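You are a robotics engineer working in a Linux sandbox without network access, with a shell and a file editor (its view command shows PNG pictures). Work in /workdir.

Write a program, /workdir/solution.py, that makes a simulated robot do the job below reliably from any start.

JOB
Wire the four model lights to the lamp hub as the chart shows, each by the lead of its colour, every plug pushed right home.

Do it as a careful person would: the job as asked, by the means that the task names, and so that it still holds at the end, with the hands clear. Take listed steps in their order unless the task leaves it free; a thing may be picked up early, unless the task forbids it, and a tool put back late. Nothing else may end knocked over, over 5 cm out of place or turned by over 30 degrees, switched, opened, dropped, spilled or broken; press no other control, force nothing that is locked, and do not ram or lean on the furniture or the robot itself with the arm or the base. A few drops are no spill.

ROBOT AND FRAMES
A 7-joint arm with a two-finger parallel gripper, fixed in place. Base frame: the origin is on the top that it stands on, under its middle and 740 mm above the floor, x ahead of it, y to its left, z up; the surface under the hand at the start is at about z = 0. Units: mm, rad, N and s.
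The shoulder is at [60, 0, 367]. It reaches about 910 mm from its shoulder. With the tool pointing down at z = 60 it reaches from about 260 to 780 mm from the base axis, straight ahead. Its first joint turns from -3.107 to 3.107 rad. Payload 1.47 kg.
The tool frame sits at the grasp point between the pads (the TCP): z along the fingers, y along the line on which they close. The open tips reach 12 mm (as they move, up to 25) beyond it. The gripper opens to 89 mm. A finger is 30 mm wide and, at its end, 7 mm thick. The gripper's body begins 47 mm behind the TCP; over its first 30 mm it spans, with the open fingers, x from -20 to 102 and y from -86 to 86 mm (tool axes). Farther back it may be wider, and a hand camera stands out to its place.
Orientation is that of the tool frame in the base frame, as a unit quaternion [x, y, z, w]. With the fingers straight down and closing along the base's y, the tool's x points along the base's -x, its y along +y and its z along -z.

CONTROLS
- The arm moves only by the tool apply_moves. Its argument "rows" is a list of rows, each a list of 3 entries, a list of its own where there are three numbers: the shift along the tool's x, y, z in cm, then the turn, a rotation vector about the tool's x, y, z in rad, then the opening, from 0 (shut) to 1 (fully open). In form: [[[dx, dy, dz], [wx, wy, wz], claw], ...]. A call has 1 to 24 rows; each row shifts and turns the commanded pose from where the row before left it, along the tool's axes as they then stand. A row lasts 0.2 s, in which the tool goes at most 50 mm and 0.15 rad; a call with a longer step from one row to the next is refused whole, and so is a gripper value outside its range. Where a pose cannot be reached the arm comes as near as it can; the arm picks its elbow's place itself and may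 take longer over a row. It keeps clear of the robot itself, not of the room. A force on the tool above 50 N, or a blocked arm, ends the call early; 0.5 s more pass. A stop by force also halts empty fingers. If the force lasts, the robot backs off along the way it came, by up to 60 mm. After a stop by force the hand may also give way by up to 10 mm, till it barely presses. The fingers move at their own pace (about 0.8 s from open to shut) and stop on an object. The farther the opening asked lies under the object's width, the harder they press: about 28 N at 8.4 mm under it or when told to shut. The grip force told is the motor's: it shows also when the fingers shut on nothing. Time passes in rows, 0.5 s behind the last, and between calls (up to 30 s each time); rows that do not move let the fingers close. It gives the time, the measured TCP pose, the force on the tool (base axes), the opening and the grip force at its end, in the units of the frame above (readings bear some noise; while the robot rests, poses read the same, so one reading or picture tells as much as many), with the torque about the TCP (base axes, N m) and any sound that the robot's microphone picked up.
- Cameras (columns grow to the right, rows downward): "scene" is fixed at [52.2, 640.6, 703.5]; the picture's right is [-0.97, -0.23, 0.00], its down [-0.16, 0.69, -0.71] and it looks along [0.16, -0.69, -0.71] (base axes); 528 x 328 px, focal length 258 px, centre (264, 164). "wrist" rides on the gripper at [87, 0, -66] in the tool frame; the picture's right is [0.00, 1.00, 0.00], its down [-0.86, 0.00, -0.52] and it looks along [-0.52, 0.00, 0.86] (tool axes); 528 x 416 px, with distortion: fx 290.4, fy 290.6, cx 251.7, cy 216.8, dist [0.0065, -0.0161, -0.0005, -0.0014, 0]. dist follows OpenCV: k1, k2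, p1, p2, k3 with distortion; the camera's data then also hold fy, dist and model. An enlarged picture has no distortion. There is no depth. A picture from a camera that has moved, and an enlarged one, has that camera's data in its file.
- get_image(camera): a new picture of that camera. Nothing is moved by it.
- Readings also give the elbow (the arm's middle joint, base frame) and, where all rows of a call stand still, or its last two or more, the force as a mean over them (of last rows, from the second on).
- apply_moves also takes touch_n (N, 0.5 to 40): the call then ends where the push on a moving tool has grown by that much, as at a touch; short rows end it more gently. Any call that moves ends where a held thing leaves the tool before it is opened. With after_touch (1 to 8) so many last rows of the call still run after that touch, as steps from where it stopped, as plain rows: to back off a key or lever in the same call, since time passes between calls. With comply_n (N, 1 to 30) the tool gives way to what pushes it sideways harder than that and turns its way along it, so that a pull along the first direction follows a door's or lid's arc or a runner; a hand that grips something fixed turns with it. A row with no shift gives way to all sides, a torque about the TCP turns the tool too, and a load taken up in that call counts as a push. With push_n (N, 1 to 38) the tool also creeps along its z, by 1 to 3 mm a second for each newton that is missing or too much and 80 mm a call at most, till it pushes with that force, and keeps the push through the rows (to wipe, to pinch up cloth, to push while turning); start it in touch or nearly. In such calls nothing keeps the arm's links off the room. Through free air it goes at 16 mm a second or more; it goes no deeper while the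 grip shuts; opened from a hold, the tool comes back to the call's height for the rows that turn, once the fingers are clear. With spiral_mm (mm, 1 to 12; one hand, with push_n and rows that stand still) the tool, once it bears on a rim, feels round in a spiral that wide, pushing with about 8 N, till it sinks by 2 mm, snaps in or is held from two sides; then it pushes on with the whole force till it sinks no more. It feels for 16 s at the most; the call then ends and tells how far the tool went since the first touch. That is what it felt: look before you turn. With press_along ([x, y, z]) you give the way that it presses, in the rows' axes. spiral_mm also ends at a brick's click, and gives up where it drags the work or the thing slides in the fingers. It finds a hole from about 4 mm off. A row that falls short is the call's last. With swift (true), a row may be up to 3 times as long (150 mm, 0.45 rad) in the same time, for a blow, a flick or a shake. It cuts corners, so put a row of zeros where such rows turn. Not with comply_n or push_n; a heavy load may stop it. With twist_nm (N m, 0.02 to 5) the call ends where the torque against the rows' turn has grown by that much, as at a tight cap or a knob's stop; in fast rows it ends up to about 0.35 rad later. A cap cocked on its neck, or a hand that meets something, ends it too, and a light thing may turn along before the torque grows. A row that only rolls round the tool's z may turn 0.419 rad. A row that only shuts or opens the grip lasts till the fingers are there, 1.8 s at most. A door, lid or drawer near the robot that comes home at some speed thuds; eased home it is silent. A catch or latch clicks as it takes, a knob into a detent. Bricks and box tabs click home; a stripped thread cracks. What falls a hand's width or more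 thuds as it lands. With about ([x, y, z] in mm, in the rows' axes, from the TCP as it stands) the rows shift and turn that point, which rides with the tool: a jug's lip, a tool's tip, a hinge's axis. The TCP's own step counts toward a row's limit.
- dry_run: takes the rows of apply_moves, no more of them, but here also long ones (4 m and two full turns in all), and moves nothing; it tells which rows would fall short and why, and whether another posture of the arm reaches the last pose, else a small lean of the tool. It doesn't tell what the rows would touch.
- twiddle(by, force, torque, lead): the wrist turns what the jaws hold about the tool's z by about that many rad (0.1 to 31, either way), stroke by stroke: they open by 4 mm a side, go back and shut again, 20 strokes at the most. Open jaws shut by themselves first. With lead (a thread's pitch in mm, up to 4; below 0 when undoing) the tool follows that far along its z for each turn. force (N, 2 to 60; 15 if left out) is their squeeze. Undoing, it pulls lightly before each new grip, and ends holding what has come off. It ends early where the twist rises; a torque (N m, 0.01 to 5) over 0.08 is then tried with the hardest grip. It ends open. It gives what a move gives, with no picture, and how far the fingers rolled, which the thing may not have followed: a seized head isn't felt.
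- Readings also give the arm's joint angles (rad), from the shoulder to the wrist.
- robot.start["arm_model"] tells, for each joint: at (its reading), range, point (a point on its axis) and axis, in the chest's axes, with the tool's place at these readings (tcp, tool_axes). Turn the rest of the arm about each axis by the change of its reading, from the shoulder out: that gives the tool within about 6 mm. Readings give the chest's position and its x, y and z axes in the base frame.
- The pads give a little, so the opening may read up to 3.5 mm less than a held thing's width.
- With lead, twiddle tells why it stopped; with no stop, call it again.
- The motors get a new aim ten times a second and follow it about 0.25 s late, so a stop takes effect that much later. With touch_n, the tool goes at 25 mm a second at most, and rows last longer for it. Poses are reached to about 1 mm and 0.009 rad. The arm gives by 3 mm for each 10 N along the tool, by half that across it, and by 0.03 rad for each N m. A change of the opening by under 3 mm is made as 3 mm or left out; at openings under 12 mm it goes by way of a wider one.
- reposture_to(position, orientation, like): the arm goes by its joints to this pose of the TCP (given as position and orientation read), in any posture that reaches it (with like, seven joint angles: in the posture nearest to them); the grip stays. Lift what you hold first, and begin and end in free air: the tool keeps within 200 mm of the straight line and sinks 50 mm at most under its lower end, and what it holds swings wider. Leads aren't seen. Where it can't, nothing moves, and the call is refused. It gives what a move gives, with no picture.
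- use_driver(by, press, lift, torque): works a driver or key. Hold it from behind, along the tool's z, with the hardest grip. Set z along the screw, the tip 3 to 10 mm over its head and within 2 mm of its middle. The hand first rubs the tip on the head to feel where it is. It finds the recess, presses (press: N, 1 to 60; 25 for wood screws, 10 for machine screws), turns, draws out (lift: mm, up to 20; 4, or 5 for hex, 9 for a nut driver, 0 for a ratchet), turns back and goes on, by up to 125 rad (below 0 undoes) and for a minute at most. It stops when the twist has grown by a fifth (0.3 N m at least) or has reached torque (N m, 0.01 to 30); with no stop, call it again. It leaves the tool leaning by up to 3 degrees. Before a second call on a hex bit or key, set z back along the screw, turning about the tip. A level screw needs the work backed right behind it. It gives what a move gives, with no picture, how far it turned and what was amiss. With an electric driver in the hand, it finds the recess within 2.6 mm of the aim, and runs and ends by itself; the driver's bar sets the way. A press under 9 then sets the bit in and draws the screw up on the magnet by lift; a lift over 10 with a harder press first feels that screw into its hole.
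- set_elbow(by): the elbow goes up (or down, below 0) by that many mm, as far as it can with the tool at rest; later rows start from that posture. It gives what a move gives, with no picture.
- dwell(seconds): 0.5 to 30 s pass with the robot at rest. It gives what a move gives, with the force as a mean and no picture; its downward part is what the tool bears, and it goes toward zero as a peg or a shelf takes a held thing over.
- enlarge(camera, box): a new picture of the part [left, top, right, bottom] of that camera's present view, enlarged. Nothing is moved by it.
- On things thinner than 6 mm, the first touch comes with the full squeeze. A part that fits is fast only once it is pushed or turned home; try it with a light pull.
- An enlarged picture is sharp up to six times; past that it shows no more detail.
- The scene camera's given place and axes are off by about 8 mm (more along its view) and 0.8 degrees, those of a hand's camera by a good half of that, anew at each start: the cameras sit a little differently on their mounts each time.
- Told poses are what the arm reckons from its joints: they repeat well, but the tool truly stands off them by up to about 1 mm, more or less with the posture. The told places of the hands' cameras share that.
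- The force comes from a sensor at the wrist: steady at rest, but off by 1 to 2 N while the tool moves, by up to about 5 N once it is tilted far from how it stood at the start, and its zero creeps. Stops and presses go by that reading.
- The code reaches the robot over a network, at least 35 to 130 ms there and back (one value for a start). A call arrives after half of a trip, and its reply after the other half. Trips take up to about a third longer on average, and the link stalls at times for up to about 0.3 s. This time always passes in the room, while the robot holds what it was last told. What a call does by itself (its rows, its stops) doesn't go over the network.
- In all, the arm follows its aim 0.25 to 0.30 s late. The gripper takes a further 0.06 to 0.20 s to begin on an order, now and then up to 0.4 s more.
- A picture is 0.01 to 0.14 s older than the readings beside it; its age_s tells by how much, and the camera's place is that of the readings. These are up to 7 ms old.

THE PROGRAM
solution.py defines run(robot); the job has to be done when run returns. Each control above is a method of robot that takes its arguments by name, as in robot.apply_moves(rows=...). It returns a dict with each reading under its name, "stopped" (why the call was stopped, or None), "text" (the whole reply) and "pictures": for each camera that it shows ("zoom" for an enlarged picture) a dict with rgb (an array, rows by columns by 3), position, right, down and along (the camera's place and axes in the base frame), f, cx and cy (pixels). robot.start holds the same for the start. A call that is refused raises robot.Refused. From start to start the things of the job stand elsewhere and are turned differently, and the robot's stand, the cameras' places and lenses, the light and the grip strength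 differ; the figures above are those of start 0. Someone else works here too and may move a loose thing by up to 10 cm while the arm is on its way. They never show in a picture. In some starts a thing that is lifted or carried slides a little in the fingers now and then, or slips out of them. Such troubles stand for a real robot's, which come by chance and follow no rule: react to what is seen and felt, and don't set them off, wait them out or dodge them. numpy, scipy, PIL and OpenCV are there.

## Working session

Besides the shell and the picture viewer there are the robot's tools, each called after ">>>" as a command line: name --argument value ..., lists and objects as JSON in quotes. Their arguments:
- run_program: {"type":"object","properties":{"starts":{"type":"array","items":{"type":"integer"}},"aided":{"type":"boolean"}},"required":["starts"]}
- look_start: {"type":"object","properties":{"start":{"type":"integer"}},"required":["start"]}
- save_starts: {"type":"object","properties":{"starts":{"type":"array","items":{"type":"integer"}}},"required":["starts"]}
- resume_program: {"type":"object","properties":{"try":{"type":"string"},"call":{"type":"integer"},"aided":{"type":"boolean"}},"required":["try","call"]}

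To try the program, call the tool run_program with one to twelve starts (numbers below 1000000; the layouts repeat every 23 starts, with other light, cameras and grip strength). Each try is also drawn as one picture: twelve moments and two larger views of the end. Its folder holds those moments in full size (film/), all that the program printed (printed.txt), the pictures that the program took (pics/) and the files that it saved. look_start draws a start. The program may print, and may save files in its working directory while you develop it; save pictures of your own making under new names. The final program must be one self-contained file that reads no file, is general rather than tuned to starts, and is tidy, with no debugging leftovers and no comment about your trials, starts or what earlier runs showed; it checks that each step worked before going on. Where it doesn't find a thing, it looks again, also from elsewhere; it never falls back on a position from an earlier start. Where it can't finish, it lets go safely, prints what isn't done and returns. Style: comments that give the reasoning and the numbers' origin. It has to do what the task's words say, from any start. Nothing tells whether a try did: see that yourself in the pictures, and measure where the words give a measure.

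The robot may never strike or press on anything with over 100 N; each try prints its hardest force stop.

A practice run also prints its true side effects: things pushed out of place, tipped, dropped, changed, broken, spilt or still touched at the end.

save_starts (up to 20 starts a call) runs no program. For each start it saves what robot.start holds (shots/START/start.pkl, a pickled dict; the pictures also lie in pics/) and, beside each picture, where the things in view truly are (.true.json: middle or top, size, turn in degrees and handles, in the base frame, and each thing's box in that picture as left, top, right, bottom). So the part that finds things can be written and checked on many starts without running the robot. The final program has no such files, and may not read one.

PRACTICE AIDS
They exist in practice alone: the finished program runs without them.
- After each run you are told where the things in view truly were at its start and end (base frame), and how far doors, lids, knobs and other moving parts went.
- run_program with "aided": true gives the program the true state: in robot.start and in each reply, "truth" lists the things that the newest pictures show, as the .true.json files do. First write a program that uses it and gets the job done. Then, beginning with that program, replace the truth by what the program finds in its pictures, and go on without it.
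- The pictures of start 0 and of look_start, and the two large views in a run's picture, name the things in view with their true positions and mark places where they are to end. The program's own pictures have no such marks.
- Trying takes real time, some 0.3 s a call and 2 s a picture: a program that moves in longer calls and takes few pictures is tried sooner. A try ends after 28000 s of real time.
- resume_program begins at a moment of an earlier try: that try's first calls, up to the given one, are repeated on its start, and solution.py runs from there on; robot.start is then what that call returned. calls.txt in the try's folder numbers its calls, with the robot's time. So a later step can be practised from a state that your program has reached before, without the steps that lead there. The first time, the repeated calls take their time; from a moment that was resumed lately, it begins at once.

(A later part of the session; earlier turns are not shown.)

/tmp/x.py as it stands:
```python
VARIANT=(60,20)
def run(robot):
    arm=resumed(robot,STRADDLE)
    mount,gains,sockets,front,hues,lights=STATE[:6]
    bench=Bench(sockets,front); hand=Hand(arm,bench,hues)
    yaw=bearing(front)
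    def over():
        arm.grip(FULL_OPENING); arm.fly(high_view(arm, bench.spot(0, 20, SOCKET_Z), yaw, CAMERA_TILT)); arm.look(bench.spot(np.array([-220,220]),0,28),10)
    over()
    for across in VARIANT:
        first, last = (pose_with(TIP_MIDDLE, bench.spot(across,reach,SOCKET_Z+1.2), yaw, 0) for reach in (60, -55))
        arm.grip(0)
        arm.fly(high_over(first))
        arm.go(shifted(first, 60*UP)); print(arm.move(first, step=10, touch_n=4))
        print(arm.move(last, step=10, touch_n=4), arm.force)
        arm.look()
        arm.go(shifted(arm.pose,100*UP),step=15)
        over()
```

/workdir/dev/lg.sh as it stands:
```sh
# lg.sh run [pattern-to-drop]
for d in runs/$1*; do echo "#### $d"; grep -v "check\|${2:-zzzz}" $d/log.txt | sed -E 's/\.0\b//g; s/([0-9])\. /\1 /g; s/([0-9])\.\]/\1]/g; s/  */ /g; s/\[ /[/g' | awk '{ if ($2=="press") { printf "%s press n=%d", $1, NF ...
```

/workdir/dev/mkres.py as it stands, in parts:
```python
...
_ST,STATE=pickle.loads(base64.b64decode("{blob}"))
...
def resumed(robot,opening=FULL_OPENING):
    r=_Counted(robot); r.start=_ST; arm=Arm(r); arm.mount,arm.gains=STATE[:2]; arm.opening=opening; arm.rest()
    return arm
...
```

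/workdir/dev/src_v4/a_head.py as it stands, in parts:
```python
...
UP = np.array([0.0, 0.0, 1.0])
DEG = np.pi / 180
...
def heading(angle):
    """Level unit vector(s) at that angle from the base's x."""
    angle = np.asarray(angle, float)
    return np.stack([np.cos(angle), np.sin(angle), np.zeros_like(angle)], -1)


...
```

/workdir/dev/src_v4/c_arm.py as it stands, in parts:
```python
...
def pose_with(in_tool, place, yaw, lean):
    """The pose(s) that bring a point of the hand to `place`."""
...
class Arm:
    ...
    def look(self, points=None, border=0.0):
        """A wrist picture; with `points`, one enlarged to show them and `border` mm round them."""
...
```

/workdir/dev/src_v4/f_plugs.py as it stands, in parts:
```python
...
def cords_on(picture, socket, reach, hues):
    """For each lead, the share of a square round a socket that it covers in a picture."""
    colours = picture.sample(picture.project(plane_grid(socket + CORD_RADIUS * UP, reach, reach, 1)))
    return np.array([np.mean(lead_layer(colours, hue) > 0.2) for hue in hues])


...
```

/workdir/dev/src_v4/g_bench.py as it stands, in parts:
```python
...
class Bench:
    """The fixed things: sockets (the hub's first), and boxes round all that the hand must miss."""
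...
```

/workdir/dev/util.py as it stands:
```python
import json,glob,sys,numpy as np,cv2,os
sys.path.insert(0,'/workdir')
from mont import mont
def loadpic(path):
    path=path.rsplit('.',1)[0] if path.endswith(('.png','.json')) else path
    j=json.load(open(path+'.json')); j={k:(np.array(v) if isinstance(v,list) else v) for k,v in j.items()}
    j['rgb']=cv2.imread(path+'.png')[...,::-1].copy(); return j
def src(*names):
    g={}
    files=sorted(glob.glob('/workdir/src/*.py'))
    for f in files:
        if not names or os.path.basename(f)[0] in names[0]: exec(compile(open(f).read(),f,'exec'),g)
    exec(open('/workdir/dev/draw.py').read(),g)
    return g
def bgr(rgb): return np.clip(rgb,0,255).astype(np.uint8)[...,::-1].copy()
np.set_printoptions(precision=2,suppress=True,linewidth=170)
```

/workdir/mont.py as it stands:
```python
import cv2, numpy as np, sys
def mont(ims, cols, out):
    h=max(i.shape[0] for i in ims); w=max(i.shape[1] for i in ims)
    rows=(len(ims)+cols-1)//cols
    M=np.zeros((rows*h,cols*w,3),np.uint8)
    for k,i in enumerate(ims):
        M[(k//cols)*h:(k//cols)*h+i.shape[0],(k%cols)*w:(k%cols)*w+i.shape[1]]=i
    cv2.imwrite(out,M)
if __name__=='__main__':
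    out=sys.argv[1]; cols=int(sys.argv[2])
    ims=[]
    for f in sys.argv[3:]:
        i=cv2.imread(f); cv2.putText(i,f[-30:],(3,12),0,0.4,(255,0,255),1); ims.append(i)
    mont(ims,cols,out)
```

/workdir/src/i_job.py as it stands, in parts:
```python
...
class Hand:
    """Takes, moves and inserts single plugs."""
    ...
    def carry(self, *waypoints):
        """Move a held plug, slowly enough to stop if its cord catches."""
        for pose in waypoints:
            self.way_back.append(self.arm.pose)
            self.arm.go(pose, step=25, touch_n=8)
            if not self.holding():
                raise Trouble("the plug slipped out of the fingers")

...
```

View /workdir/runs/036_start43/film.png

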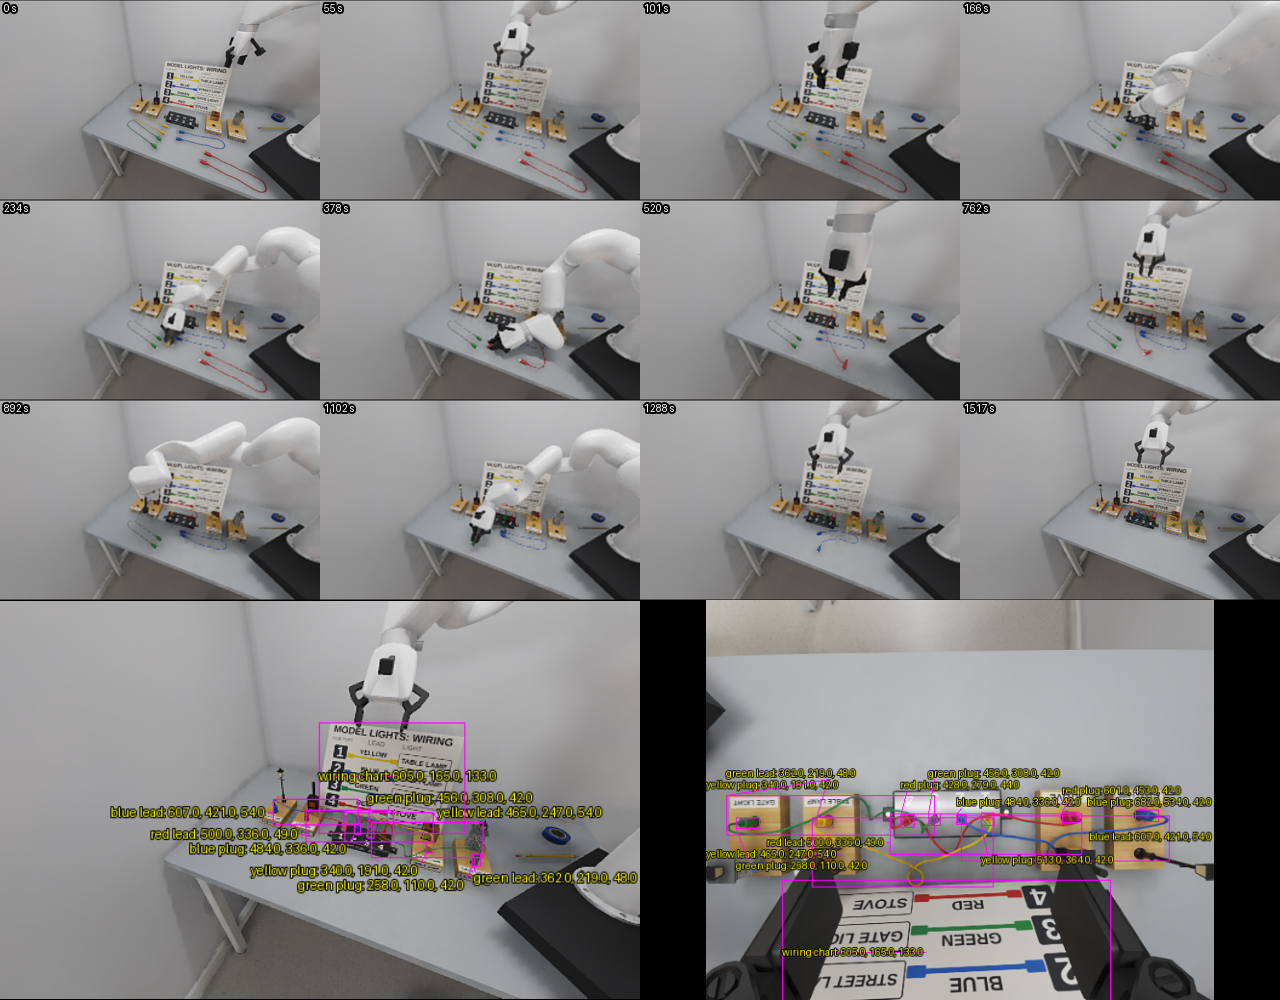

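```bash
cd /workdir && cat dev/pic_at.py; python3 dev/pic_at.py 036_start43 249-279 && cp v/a.png v/a1.png; python3 dev/pic_at.py 036_start46 635-640 728-749 && cp v/a.png v/a2.png;  python3 dev/pic_at.py 036_start40 584-587 633-656 && cp v/a.png v/a3.png
```

```text
# pic_at.py run call call ... : the pictures taken at these logged calls (or the latest before)
from util import *
d='runs/'+sys.argv[1]
calls=[l.split() for l in open(d+'/calls.txt')]
pc=[int(c[0]) for c in calls if c[3] in('get_image','enlarge')]
fs=sorted([f for f in glob.glob(d+'/pics/*.png') if not os.path.basename(f).startswith('000')],key=lambda p:int(os.path.basename(p).split('_')[0]))
# the log counts dry runs too
pl=open(d+'/calls.txt').read().count('dry_run')
ims=[]
for a in sys.argv[2:]:
    lo,hi=(list(map(int,a.split('-')))*2)[:2]
    ks=[k for k,c in enumerate(pc) if lo<=c<=hi] or [max(k for k,c in enumerate(pc) if c<=lo)]
    for k in ks:
        p=loadpic(fs[k-len(pc)]); i=bgr(p['rgb'].astype(float)*min(170./float(np.percentile(p['rgb'],70)),1.6)); i=cv2.resize(i,(396,312),interpolation=cv2.INTER_AREA)
        cv2.putText(i,str(pc[k]),(3,15),0,.6,(255,0,255),2); ims.append(i)
mont(ims,4,'v/a.png'); print(len(pc),len(fs),pl)
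194 194 14
169 169 13
165 165 11
```

View /workdir/v/a1.png

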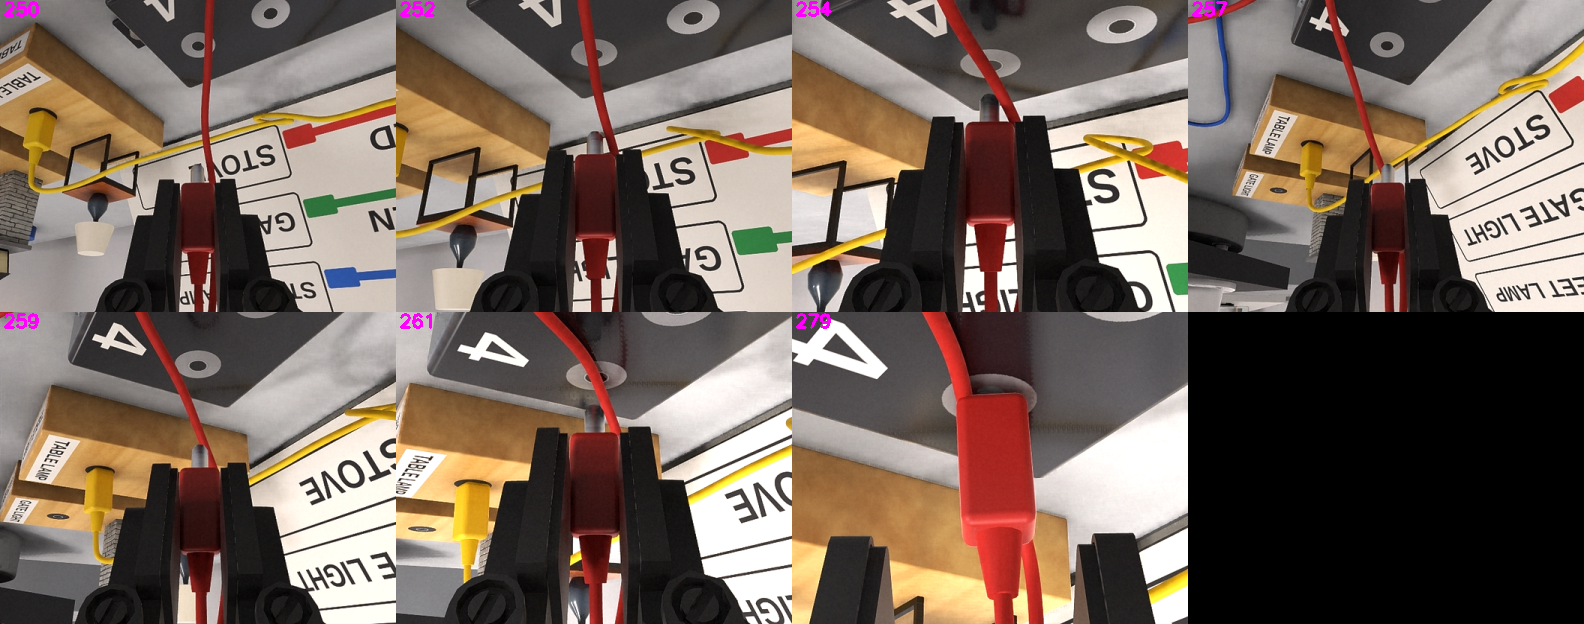

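View /workdir/v/a2.png

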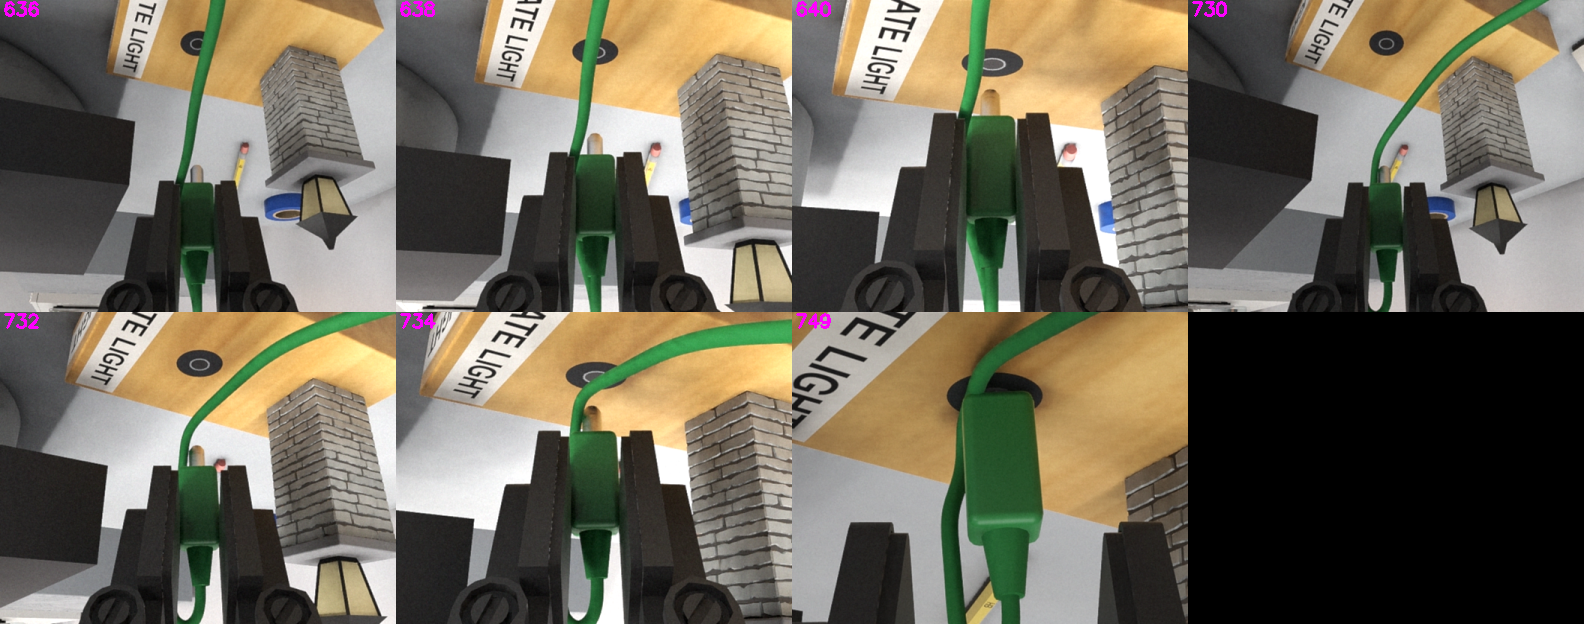

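View /workdir/v/a3.png

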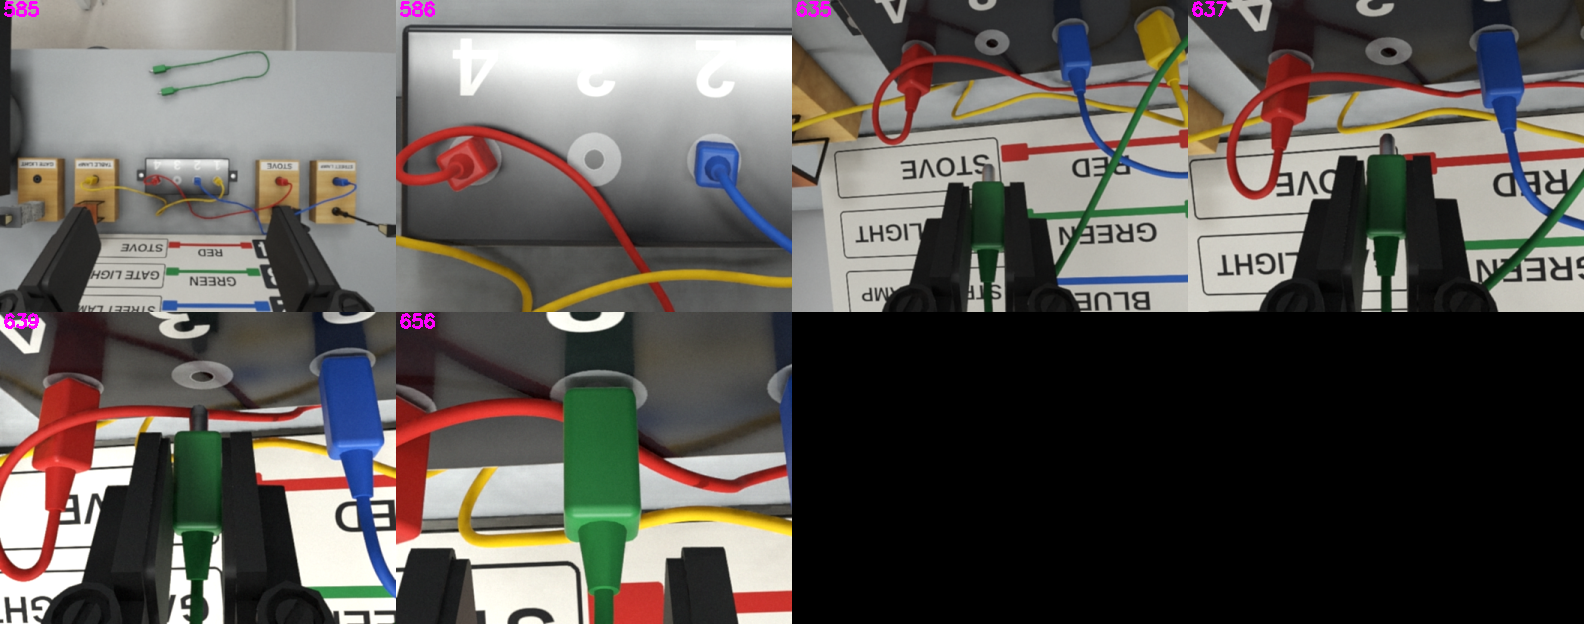

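```bash
cd /workdir && for s in 45 47; do grep -v "held\|SLID\|press\|sight\|seated\|hold" runs/036_start$s/log.txt | sed -E 's/\.0\b//g; s/([0-9])\. /\1 /g; s/([0-9])\.\]/\1]/g; s/  */ /g; s/\[ /[/g' | cut -c1-130 | awk -F'[][]' '$2>430' | head -42; echo ------; done
```

```text
[452] == 1 1
[462] loose [554 13 5] [-2 92] 1 True [0 0.3 0.3 0.8 0.8 1.8 2.2]
[463] loose [543 -36 5] [-4 88] 1 True [160.4 189 138.1 227 124.4 119.5 276.9]
[463] plan [2.7] 52
[470] found [552.8 12.1 7.7] [-2.4 89.6] 1 0.93
[476] insert 1.46 [-3 69 118]
[506] == 1 4
[516] loose [544 -36 5] [1 87] 1 True [175.1 159 197.4 146 221.8 247.9 136.4]
[516] plan [100] None
[516] TROUBLE 1 4 the fingers have no room beside the plug
[517] == 1 4
[527] loose [544 -36 4] [1 88] 1 True [183 165.9 206.3 152 231.7 258.7 141.5]
[527] plan [100] None
[527] TROUBLE 1 4 the fingers have no room beside the plug
[528] == 1 4
[538] loose [543 -36 4] [1 89] 1 True [193.6 174.8 219.1 159.3 246.7 275.9 147.5]
[538] plan [100] None
[538] TROUBLE 1 4 the fingers have no room beside the plug
[539] == 1 4
[549] loose [543 -36 4] [1 87] 1 True [176.6 160.8 198.4 147.8 222.1 247.4 138.2]
[549] plan [100] None
[549] TROUBLE 1 4 the fingers have no room beside the plug
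[554] check 0 1
[554] check 6 0.02
[554] check 3 0
[554] check 5 1
[554] check 2 1
[554] check 7 0.56
[554] check 1 1
[554] check 4 0
[557] check 0 1
[557] check 6 1
[557] check 3 1
[557] check 5 1
[557] check 2 0
[557] check 7 0.56
[557] check 1 1
[557] check 4 0
[557] == 1 4
[567] loose [543 -36 4] [1 88] 1 True [190.7 172.6 215.1 157.7 241.6 269.6 146.3]
[567] plan [100] None
[567] TROUBLE 1 4 the fingers have no room beside the plug
------
[458] == 2 2
[468] loose [593 180 5] [175 88] 1 True [0 0.3 0.3 0.8 0.8 1.8 2.2]
[469] loose [598 132 5] [176 87] 1 True [0 0.3 0.3 0.8 0.8 1.8 2.2]
[469] plan [100] None
[469] moving 1.94 30 3.141592653589793 [500 135] [176 130]
[476] found [597.3 131.2 7.3] [176.3 90 ] 1 1
[491] loose [593 186 5] [156 90] 1 True [0 0.3 0.3 0.8 0.8 1.8 2.2]
[492] loose [500 136 6] [131 92] 1 True [0 0.3 0.3 0.8 0.8 1.8 2.2]
[492] plan [1.5 100 ] 60
[499] found [500.4 136.4 6.3] [130.7 90.1] 1 0.93
[505] insert 1.3 [131 100 78]
[535] == 2 7
[545] loose [598 198 6] [103 90] 1 True [0 0.3 0.3 0.8 0.8 1.8 2.2]
[545] plan [0.6] 60
[552] found [598.1 198.2 6.2] [102.8 89.9] 1 0.93
[558] insert 0.33 [103 70 0]
[592] check 3 1
[592] check 5 1
[592] check 0 1
[592] check 6 1
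[592] check 1 1
[592] check 4 1
[592] check 2 1
[592] check 7 0.48
[595] check 3 1
[595] check 5 1
[595] check 0 1
[595] check 6 1
[595] check 1 1
[595] check 4 1
[595] check 2 1
[595] check 7 0.38
[599] check 3 1
[599] check 5 1
[599] check 0 1
[599] check 6 1
[599] check 1 1
[599] check 4 1
[599] check 2 1
[599] check 7 0.35
[599] == 2 7
[604] port [0.01 0 0.03 0 ]
------
```

```bash
cd /workdir && python3 dev/pic_at.py 036_start47 592 595 599 && cp v/a.png v/a1.png; python3 dev/over.py 036_start45 40 520; cat dev/over.py; ls -t v | head -3
```

```text
192 192 11
63
# over.py run [first last] : the overview pictures of a run
from util import *
d='runs/'+sys.argv[1]; a,b=map(int,sys.argv[2:4]) if len(sys.argv)>2 else (0,99)
fs=[f for f in sorted(glob.glob(d+'/pics/*_wrist.png'),key=lambda p:int(os.path.basename(p).split('_')[0]))][8:]
ims=[]
for f in fs[a:b]:
    p=loadpic(f); i=bgr(p['rgb']*170./np.percentile(p['rgb'],70))
    if p['position'][2]>400 and p['along'][2]<-.98: i=i[70:400]
    else: i=cv2.resize(i,(419,330))
    cv2.putText(i,os.path.basename(f)[:4],(3,15),0,.6,(255,0,255),2); ims.append(i)
mont(ims,3,'v/a.png'); print(len(fs))
a.png
a1.png
a3.png
```

```bash
cd /workdir && python3 dev/pic_at.py 036_start45 46 120 190 260 330 400 455 461 515 516; grep -v "held\|SLID\|press\|sight\|seated\|hold\|check\|found" runs/036_start45/log.txt | sed -E 's/\.0\b//g; s/([0-9])\. /\1 /g; s/([0-9])\.\]/\1]/g; s/  */ /g; s/\[ /[/g' | cut -c1-110 | head -42
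```

```text
184 184 10
[44] cal [3.8 -0.6 -1.2] [560.1 -104.3 27.6] [51 -138 133 3] [6 4 7 5]
[44] == 0 0
[54] loose [615 29 4] [171 89] 1 True [0 0.3 0.3 0.8 0.8 1.8 2.2]
[55] loose [615 -20 4] [172 87] 0.99 True [0 0.3 0.3 0.8 0.8 1.8 2.2]
[55] plan [100] None
[55] moving 1.81 19 3.141592653589793 [523 101] [172 109]
[77] loose [610 26 6] [208 85] 1 True [0 0.3 0.3 1.1 0.8 1.8 3 ]
[78] loose [520 103 6] [123 91] 1 True [0 0.3 0.3 0.8 0.8 1.8 2.2]
[78] plan [100 0.9] 60
[91] insert 0.84 [123 139 94]
[122] == 0 6
[132] loose [602 52 5] [132 89] 1 True [0 0.3 0.3 0.8 0.8 1.8 2.8]
[132] plan [3.6] 45
[145] insert 0.58 [131 79 -1]
[174] == 3 3
[184] loose [465 99 5] [338 91] 0.94 True [0 0.3 0.3 0.8 0.8 1.8 2.2]
[185] loose [440 58 6] [338 90] 0.93 True [0 0.3 0.3 0.8 0.8 1.8 2.2]
[185] plan [10.2] 52
[185] moving 1.71 19 0 [682 54] [338 369]
[207] loose [685 53 5] [9 90] 1 True [0 0.3 0.3 0.8 0.8 1.8 2.2]
[208] loose [471 118 6] [22 90] 0.95 True [0 0.3 0.3 0.8 0.8 1.8 2.2]
[208] plan [0.8 11.5] 60
[221] insert 0.76 [9 49 98]
[232] covers [[0, 0, 0], [0, 0, 0], [0, 0, 0], [0, 0, 0.07]]
[251] == 3 5
[261] loose [460 145 6] [92 89] 1 True [0 0.3 0.3 0.8 0.8 1.8 2.2]
[261] plan [0.8] 60
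[274] insert 0.49 [92 89 179]
[286] covers [[0, 0, 0], [0, 0, 0], [0, 0, 0], [0, 0.02, 0.06]]
[307] == 2 2
[317] loose [562 136 2] [188 90] 1 True [0 0.3 0.3 0.8 0.8 1.8 2.2]
[318] loose [577 89 2] [188 89] 1 True [0 0.3 0.3 0.8 0.8 1.8 2.2]
[318] plan [100] None
[318] moving 2.15 31 3.141592653589793 [483 87] [188 129]
[340] loose [561 142 3] [168 91] 1 True [0 0.3 0.3 0.8 0.8 1.8 2.2]
[341] loose [484 88 4] [131 93] 1 True [0 0.3 0.3 0.8 0.8 1.8 2.2]
[341] plan [1.6 100 ] 60
[354] insert 1.39 [131 49 85]
[365] covers [[0, 0, 0], [0, 0, 0], [0.22, 0.24, 0.23], [0, 0, 0]]
[365] CORD [np.float32(132.79625)] 49
[372] covers [[0, 0, 0], [0, 0, 0], [0.2, 0.2, 0.18], [0, 0, 0]]
[372] CORD [np.float32(132.79625)] 19
```

View /workdir/v/a1.png

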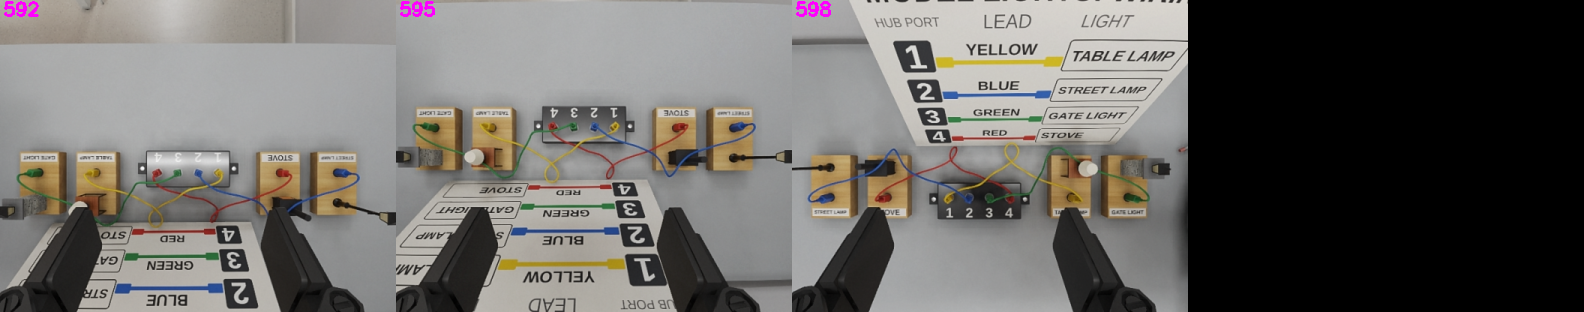

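View /workdir/v/a.png

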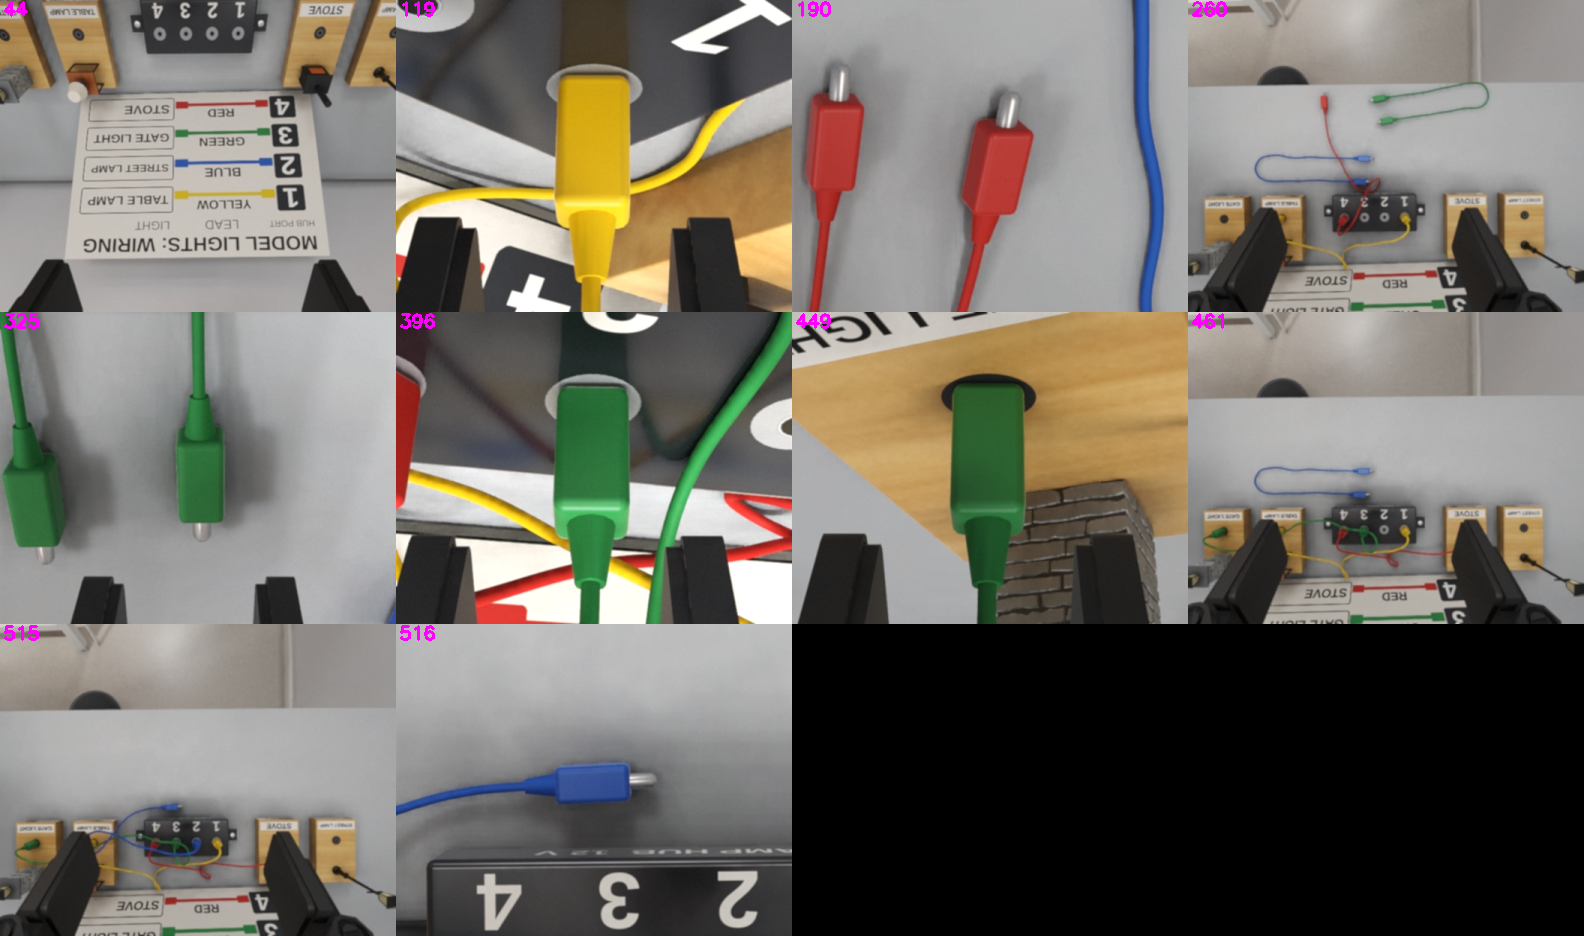

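```bash
cd /workdir && python3 dev/pic_at.py 036_start43 291 308-309 326 365-366 383 444-445 462 519 528 && cp v/a.png v/a1.png; sed -n '305,309p;362,366p' runs/036_start43/calls.txt | cut -c1-200; grep -v "held\|SLID\|press\|sight\|seated\|check\|found" runs/036_start44/log.txt | sed -E 's/\.0\b//g; s/([0-9])\. /\1 /g; s/([0-9])\.\]/\1]/g; s/  */ /g; s/\[ /[/g' | cut -c1-110 | grep -B6 TROUBLE
```

```text
194 194 14
305 461.6 s dry_run
306 464.0 s apply_moves
307 468.8 s apply_moves
308 485.3 s apply_moves
309 485.4 s get_image
362 573.3 s dry_run
363 575.7 s apply_moves
364 583.9 s apply_moves
365 596.0 s apply_moves
366 596.1 s get_image
[532] hold 0.4 13.3 [-0 0.2 -0.3] [3.1 0.2 39 ] 38 1
[533] insert 0.45 [87 80 134]
[563] == 1 4
[573] loose [403 115 6] [67 91] 1 True [0 0.3 0.3 0.8 0.8 1.8 2.2]
[573] plan [100] None
[573] moving 1.75 3 0 [492 150] [67 110]
[585] TROUBLE 1 4 a move was stopped in row 7: the force on the tool changed by as much as was asked
[593] == 1 4
[603] loose [398 116 6] [96 89] 1 True [0 0.3 0.3 0.8 0.8 2 2.2]
[603] plan [1.8] 52
[603] moving 1.64 2 3.141592653589793 [492 150] [96 110]
[615] TROUBLE 1 4 a move was stopped in row 5: the force on the tool changed by as much as was asked
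```

View /workdir/v/a1.png

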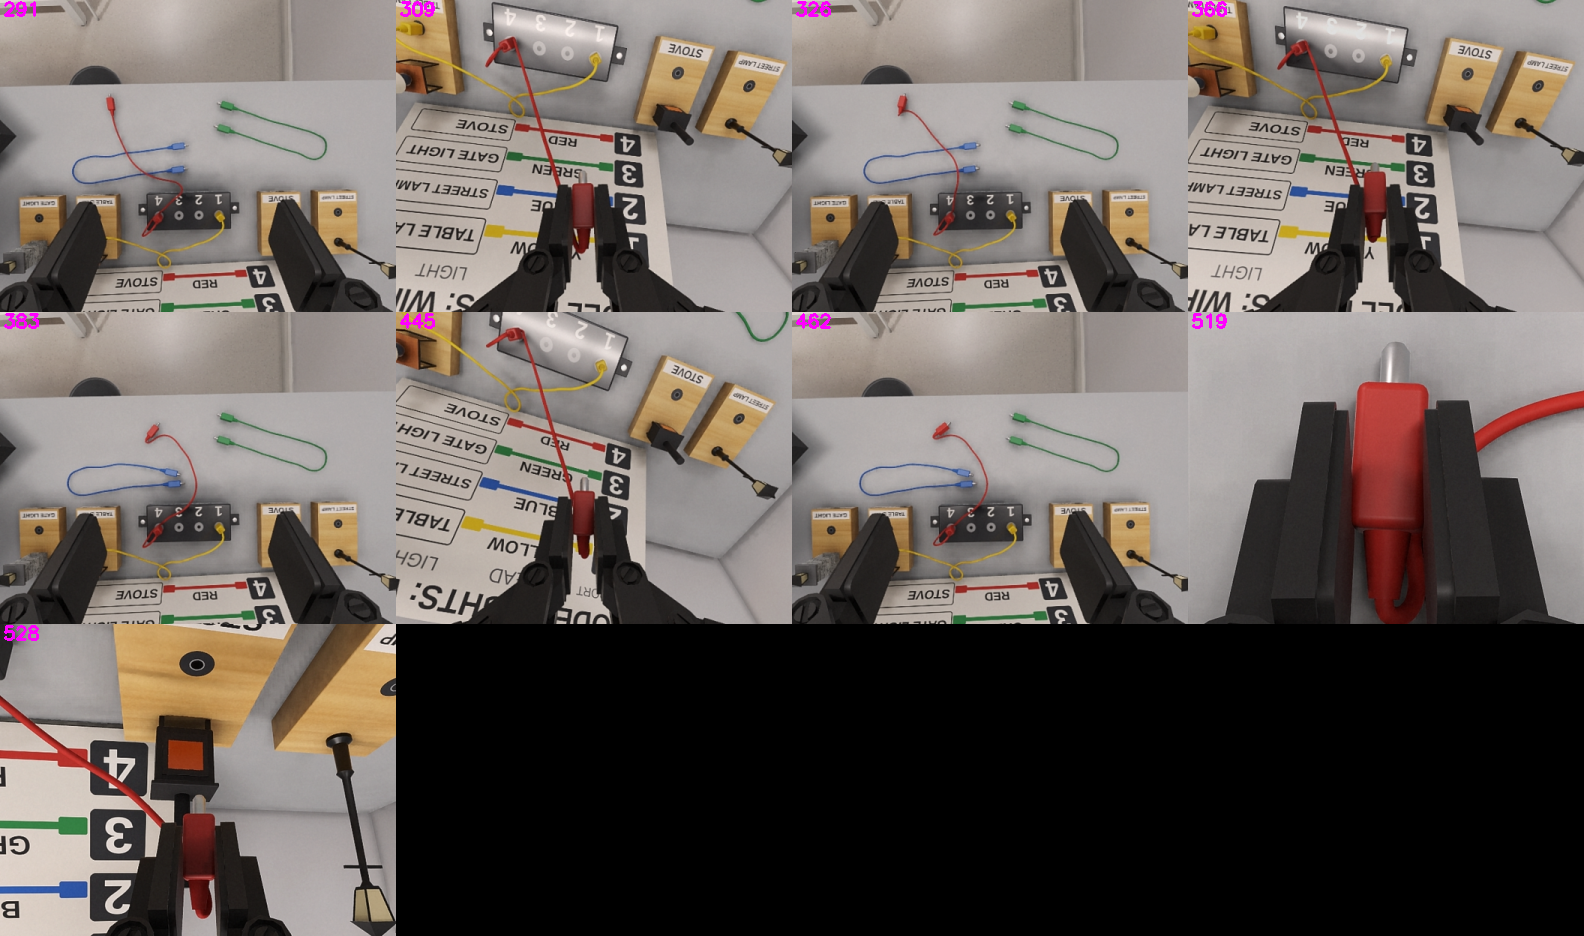

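```bash
cd /workdir && python3 dev/pic_at.py 036_start44 510-530 572 586 602 616 633-660
```

```text
155 155 11
```

View /workdir/v/a.png

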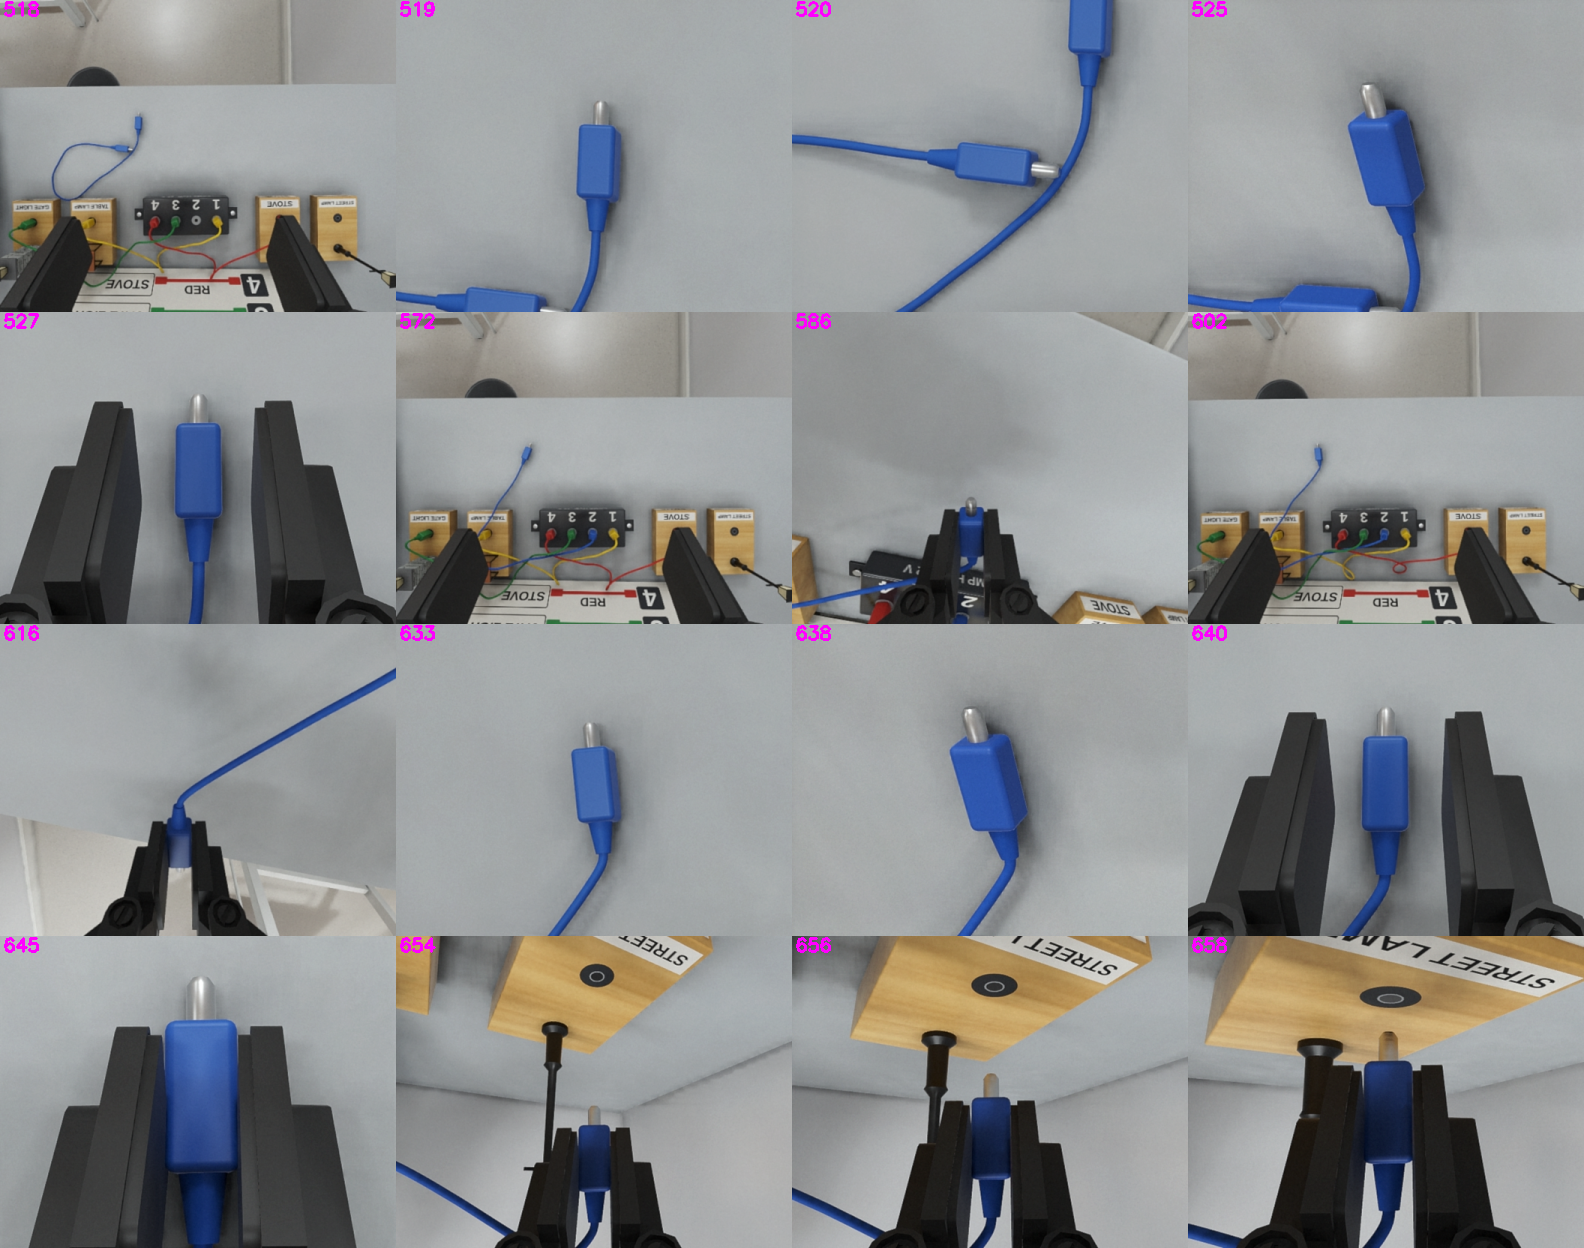

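```bash
cd /workdir && cat dev/mkres.py; cat dev/x6.py | head -40; sed -n '243,250p' runs/036_start43/calls.txt; sed -n '722,730p' runs/036_start46/calls.txt; ls runs/036_start43/*.pkl | head -30; cat dev/util.py
```

```text
# usage: mkres.py run_dir script [state.pkl] -> solution.py that can be resumed
import sys,pickle,base64,glob,re,numpy as np
d,script=sys.argv[1:3]
n=int(re.search(r'start(\d+)',d).group(1))
sys.path.insert(0,'dev'); from util import loadpic
st=pickle.load(open('shots/0/start.pkl','rb'))
lens=loadpic(d+'/pics/000_wrist'); lens.pop('rgb')
import os
if os.path.exists(d+'/start.pkl'): st=pickle.load(open(d+'/start.pkl','rb'))
else: st=pickle.load(open(f'shots/{n}/start.pkl','rb'))
st={k:v for k,v in st.items() if k not in('pictures','text')}; st['pictures']={'wrist':lens}
state=pickle.load(open(sys.argv[3] if len(sys.argv)>3 else d+'/cal.pkl','rb'))
blob=base64.b64encode(pickle.dumps((st,state))).decode()
code=''.join(open(f).read() for f in sorted(glob.glob('src/*.py')))+open('dev/dbg.py').read()
code+=f'''
import base64
_ST,STATE=pickle.loads(base64.b64decode("{blob}"))
_ST['pictures']['wrist']['rgb']=np.zeros((416,528,3),np.uint8)
def resumed(robot,opening=FULL_OPENING):
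    r=_Counted(robot); r.start=_ST; arm=Arm(r); arm.mount,arm.gains=STATE[:2]; arm.opening=opening; arm.rest()
    return arm
'''+open(script).read()
open('solution.py','w').write(code)
def run(robot):
    arm=resumed(robot,STATE[8])
    home=np.array([459.7,-83.3,360,1.57,0.54])
    pose=np.array([349.26,0.6,360.,2.55,0.])
    for name,p,thirds in (("same",pose,(0,-.4,.4,-.8,.8)),("out",pose+[50,0,0,0,0],(.4,)),("yaw",pose+[0,0,0,-.3,0],(.4,)),("low",pose+[0,0,-60,0,0],(.4,))):
        for third in thirds:
            qs=arm.chain.postures(p,(third,))
            if not len(qs): print(name,third,"none"); continue
            arm.fly(home)
            try: arm.fly(p,qs[0]); print(name,third,qs[0],"ok",arm.joints)
            except Trouble as t: print(name,third,qs[0],str(t)[32:60])
    arm.fly(home)
    print(robot.dry_run(rows=arm.rows(in_steps(arm.pose,[pose],150,.6)))['text'])
243 380.7 s dry_run
244 383.1 s apply_moves
245 387.9 s apply_moves
246 391.8 s apply_moves
247 395.1 s apply_moves
248 398.3 s apply_moves
249 399.7 s apply_moves
250 399.7 s enlarge
722 1217.2 s dry_run
723 1219.6 s apply_moves
724 1228.1 s apply_moves
725 1239.8 s apply_moves
726 1247.0 s apply_moves
727 1251.7 s apply_moves
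728 1260.2 s apply_moves
729 1261.5 s apply_moves
730 1261.6 s enlarge
runs/036_start43/cal.pkl
runs/036_start43/fits.pkl
runs/036_start43/start.pkl
runs/036_start43/state_121.pkl
runs/036_start43/state_196.pkl
runs/036_start43/state_282.pkl
runs/036_start43/state_317.pkl
runs/036_start43/state_374.pkl
runs/036_start43/state_44.pkl
runs/036_start43/state_453.pkl
runs/036_start43/state_555.pkl
runs/036_start43/state_647.pkl
runs/036_start43/state_699.pkl
runs/036_start43/state_725.pkl
runs/036_start43/state_803.pkl
import json,glob,sys,numpy as np,cv2,os
sys.path.insert(0,'/workdir')
from mont import mont
def loadpic(path):
    path=path.rsplit('.',1)[0] if path.endswith(('.png','.json')) else path
    j=json.load(open(path+'.json')); j={k:(np.array(v) if isinstance(v,list) else v) for k,v in j.items()}
    j['rgb']=cv2.imread(path+'.png')[...,::-1].copy(); return j
def src(*names):
    g={}
    files=sorted(glob.glob('/workdir/src/*.py'))
    for f in files:
        if not names or os.path.basename(f)[0] in names[0]: exec(compile(open(f).read(),f,'exec'),g)
    exec(open('/workdir/dev/draw.py').read(),g)
    return g
def bgr(rgb): return np.clip(rgb,0,255).astype(np.uint8)[...,::-1].copy()
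np.set_printoptions(precision=2,suppress=True,linewidth=170)
```

```bash
cd /workdir && cat > dev/x8.py <<'EOF'
def run(robot):
    arm=resumed(robot,0)
    bench=Bench(STATE[2],STATE[3]); hues=STATE[4]; hand=Hand(arm,bench,hues)
    number,lead,hold=CASE
    hold=(np.array(hold[:3],float),hold[3]*DEG); hue=hues[lead]; socket=bench.sockets[number]; yaw=arm.yaw
    def at(h,back=0,left=0): return pose_with(hold[0],socket+h*UP-back*heading(yaw)+left*heading(yaw+np.pi/2),yaw,-hold[1])
    def see(name):
        p=arm.look(socket+15*UP,45); print(name,[cords_on(p,socket,r,hues)[lead].round(2) for r in (8,11)])
    hand.carry(at(20)); see("plain")
    for name,path in TRIES:
        hand.carry(*[at(*p) for p in path],at(20)); see(name)
    hand.carry(at(12)); see("hover")
EOF
cat > /tmp/c1.py <<'EOF'
CASE=(7,2,(-0.2,0.2,39.7,30.1))
TRIES=[("left30",[(20,0,30)]),("left50",[(20,0,50)]),("up",[(95,0,0)]),("left40high",[(95,0,40),(14,0,40),(14,0,0)]),("up",[(95,0,0)]),("leftback",[(20,-20,40),(20,30,40),(20,30,0)])]
EOF
cat /tmp/c1.py dev/x8.py > /tmp/x.py; python3 dev/mkres.py runs/036_start46 /tmp/x.py
```

```text
(no output)
```

>>> resume_program --try "036_start46" --call 728

```text
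start 46: the program crashed; ended at 1267 s after 4 calls; force stops 0; side effects: green lead b is still touched; green lead is still touched; picture: runs/037_start46/film.png
truly, at the start (base frame, mm): blue lead middle [315.0, -18.0, 2.0]; blue plug middle [449.0, -30.0, 7.0], turned 145.0 degrees; blue plug middle [429.0, -74.0, 7.0], turned 67.0 degrees; red lead middle [255.0, 64.0, 2.0]; red plug middle [387.0, 89.0, 7.0], turned 8.0 degrees; red plug middle [380.0, 41.0, 7.0], turned -99.0 degrees; yellow lead middle [683.0, -18.0, 3.0]; yellow plug middle [550.0, -43.0, 7.0], turned -162.0 degrees; yellow plug middle [575.0, -85.0, 7.0], turned 48.0 degrees; green lead middle [592.0, 18.0, 3.0]; green plug middle [474.0, 83.0, 7.0], turned -115.0 degrees; green plug middle [466.0, 36.0, 7.0], turned -71.0 degrees; wiring chart middle [401.0, -367.0, 133.0], turned -180.0 degrees
truly, at the end (base frame, mm): blue lead middle [613.0, -198.0, 62.0]; red lead middle [516.0, -204.0, 61.0]; yellow lead middle [373.0, -123.0, 55.0]; green lead middle [287.0, -136.0, 66.0]; green plug middle [147.0, -138.0, 61.0], turned -61.0 degrees; pencil middle [-50.0, -280.0, 4.0], turned -160.0 degrees; wiring chart middle [401.0, -367.0, 133.0], turned -180.0 degrees; insulating tape middle [-100.0, -380.0, 10.0], turned -90.0 degrees
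plain [np.float64(0.35), np.float64(0.24)]
Traceback (most recent call last):
  File "solution.py", line 1599, in run
    hand.carry(*[at(*p) for p in path],at(20)); see(name)
    ~~~~~~~~~~^^^^^^^^^^^^^^^^^^^^^^^^^^^^^^^^
  File "solution.py", line 1086, in carry
    self.arm.go(pose, step=25, touch_n=8)
    ~~~~~~~~~~~^^^^^^^^^^^^^^^^^^^^^^^^^^
  File "solution.py", line 338, in go
    if not self.move(*waypoints, **options):
           ~~~~~~~~~^^^^^^^^^^^^^^^^^^^^^^^
  File "solution.py", line 333, in move
    raise Trouble("the arm fell short of a pose")
<run_path>.Trouble: the arm fell short of a pose
```

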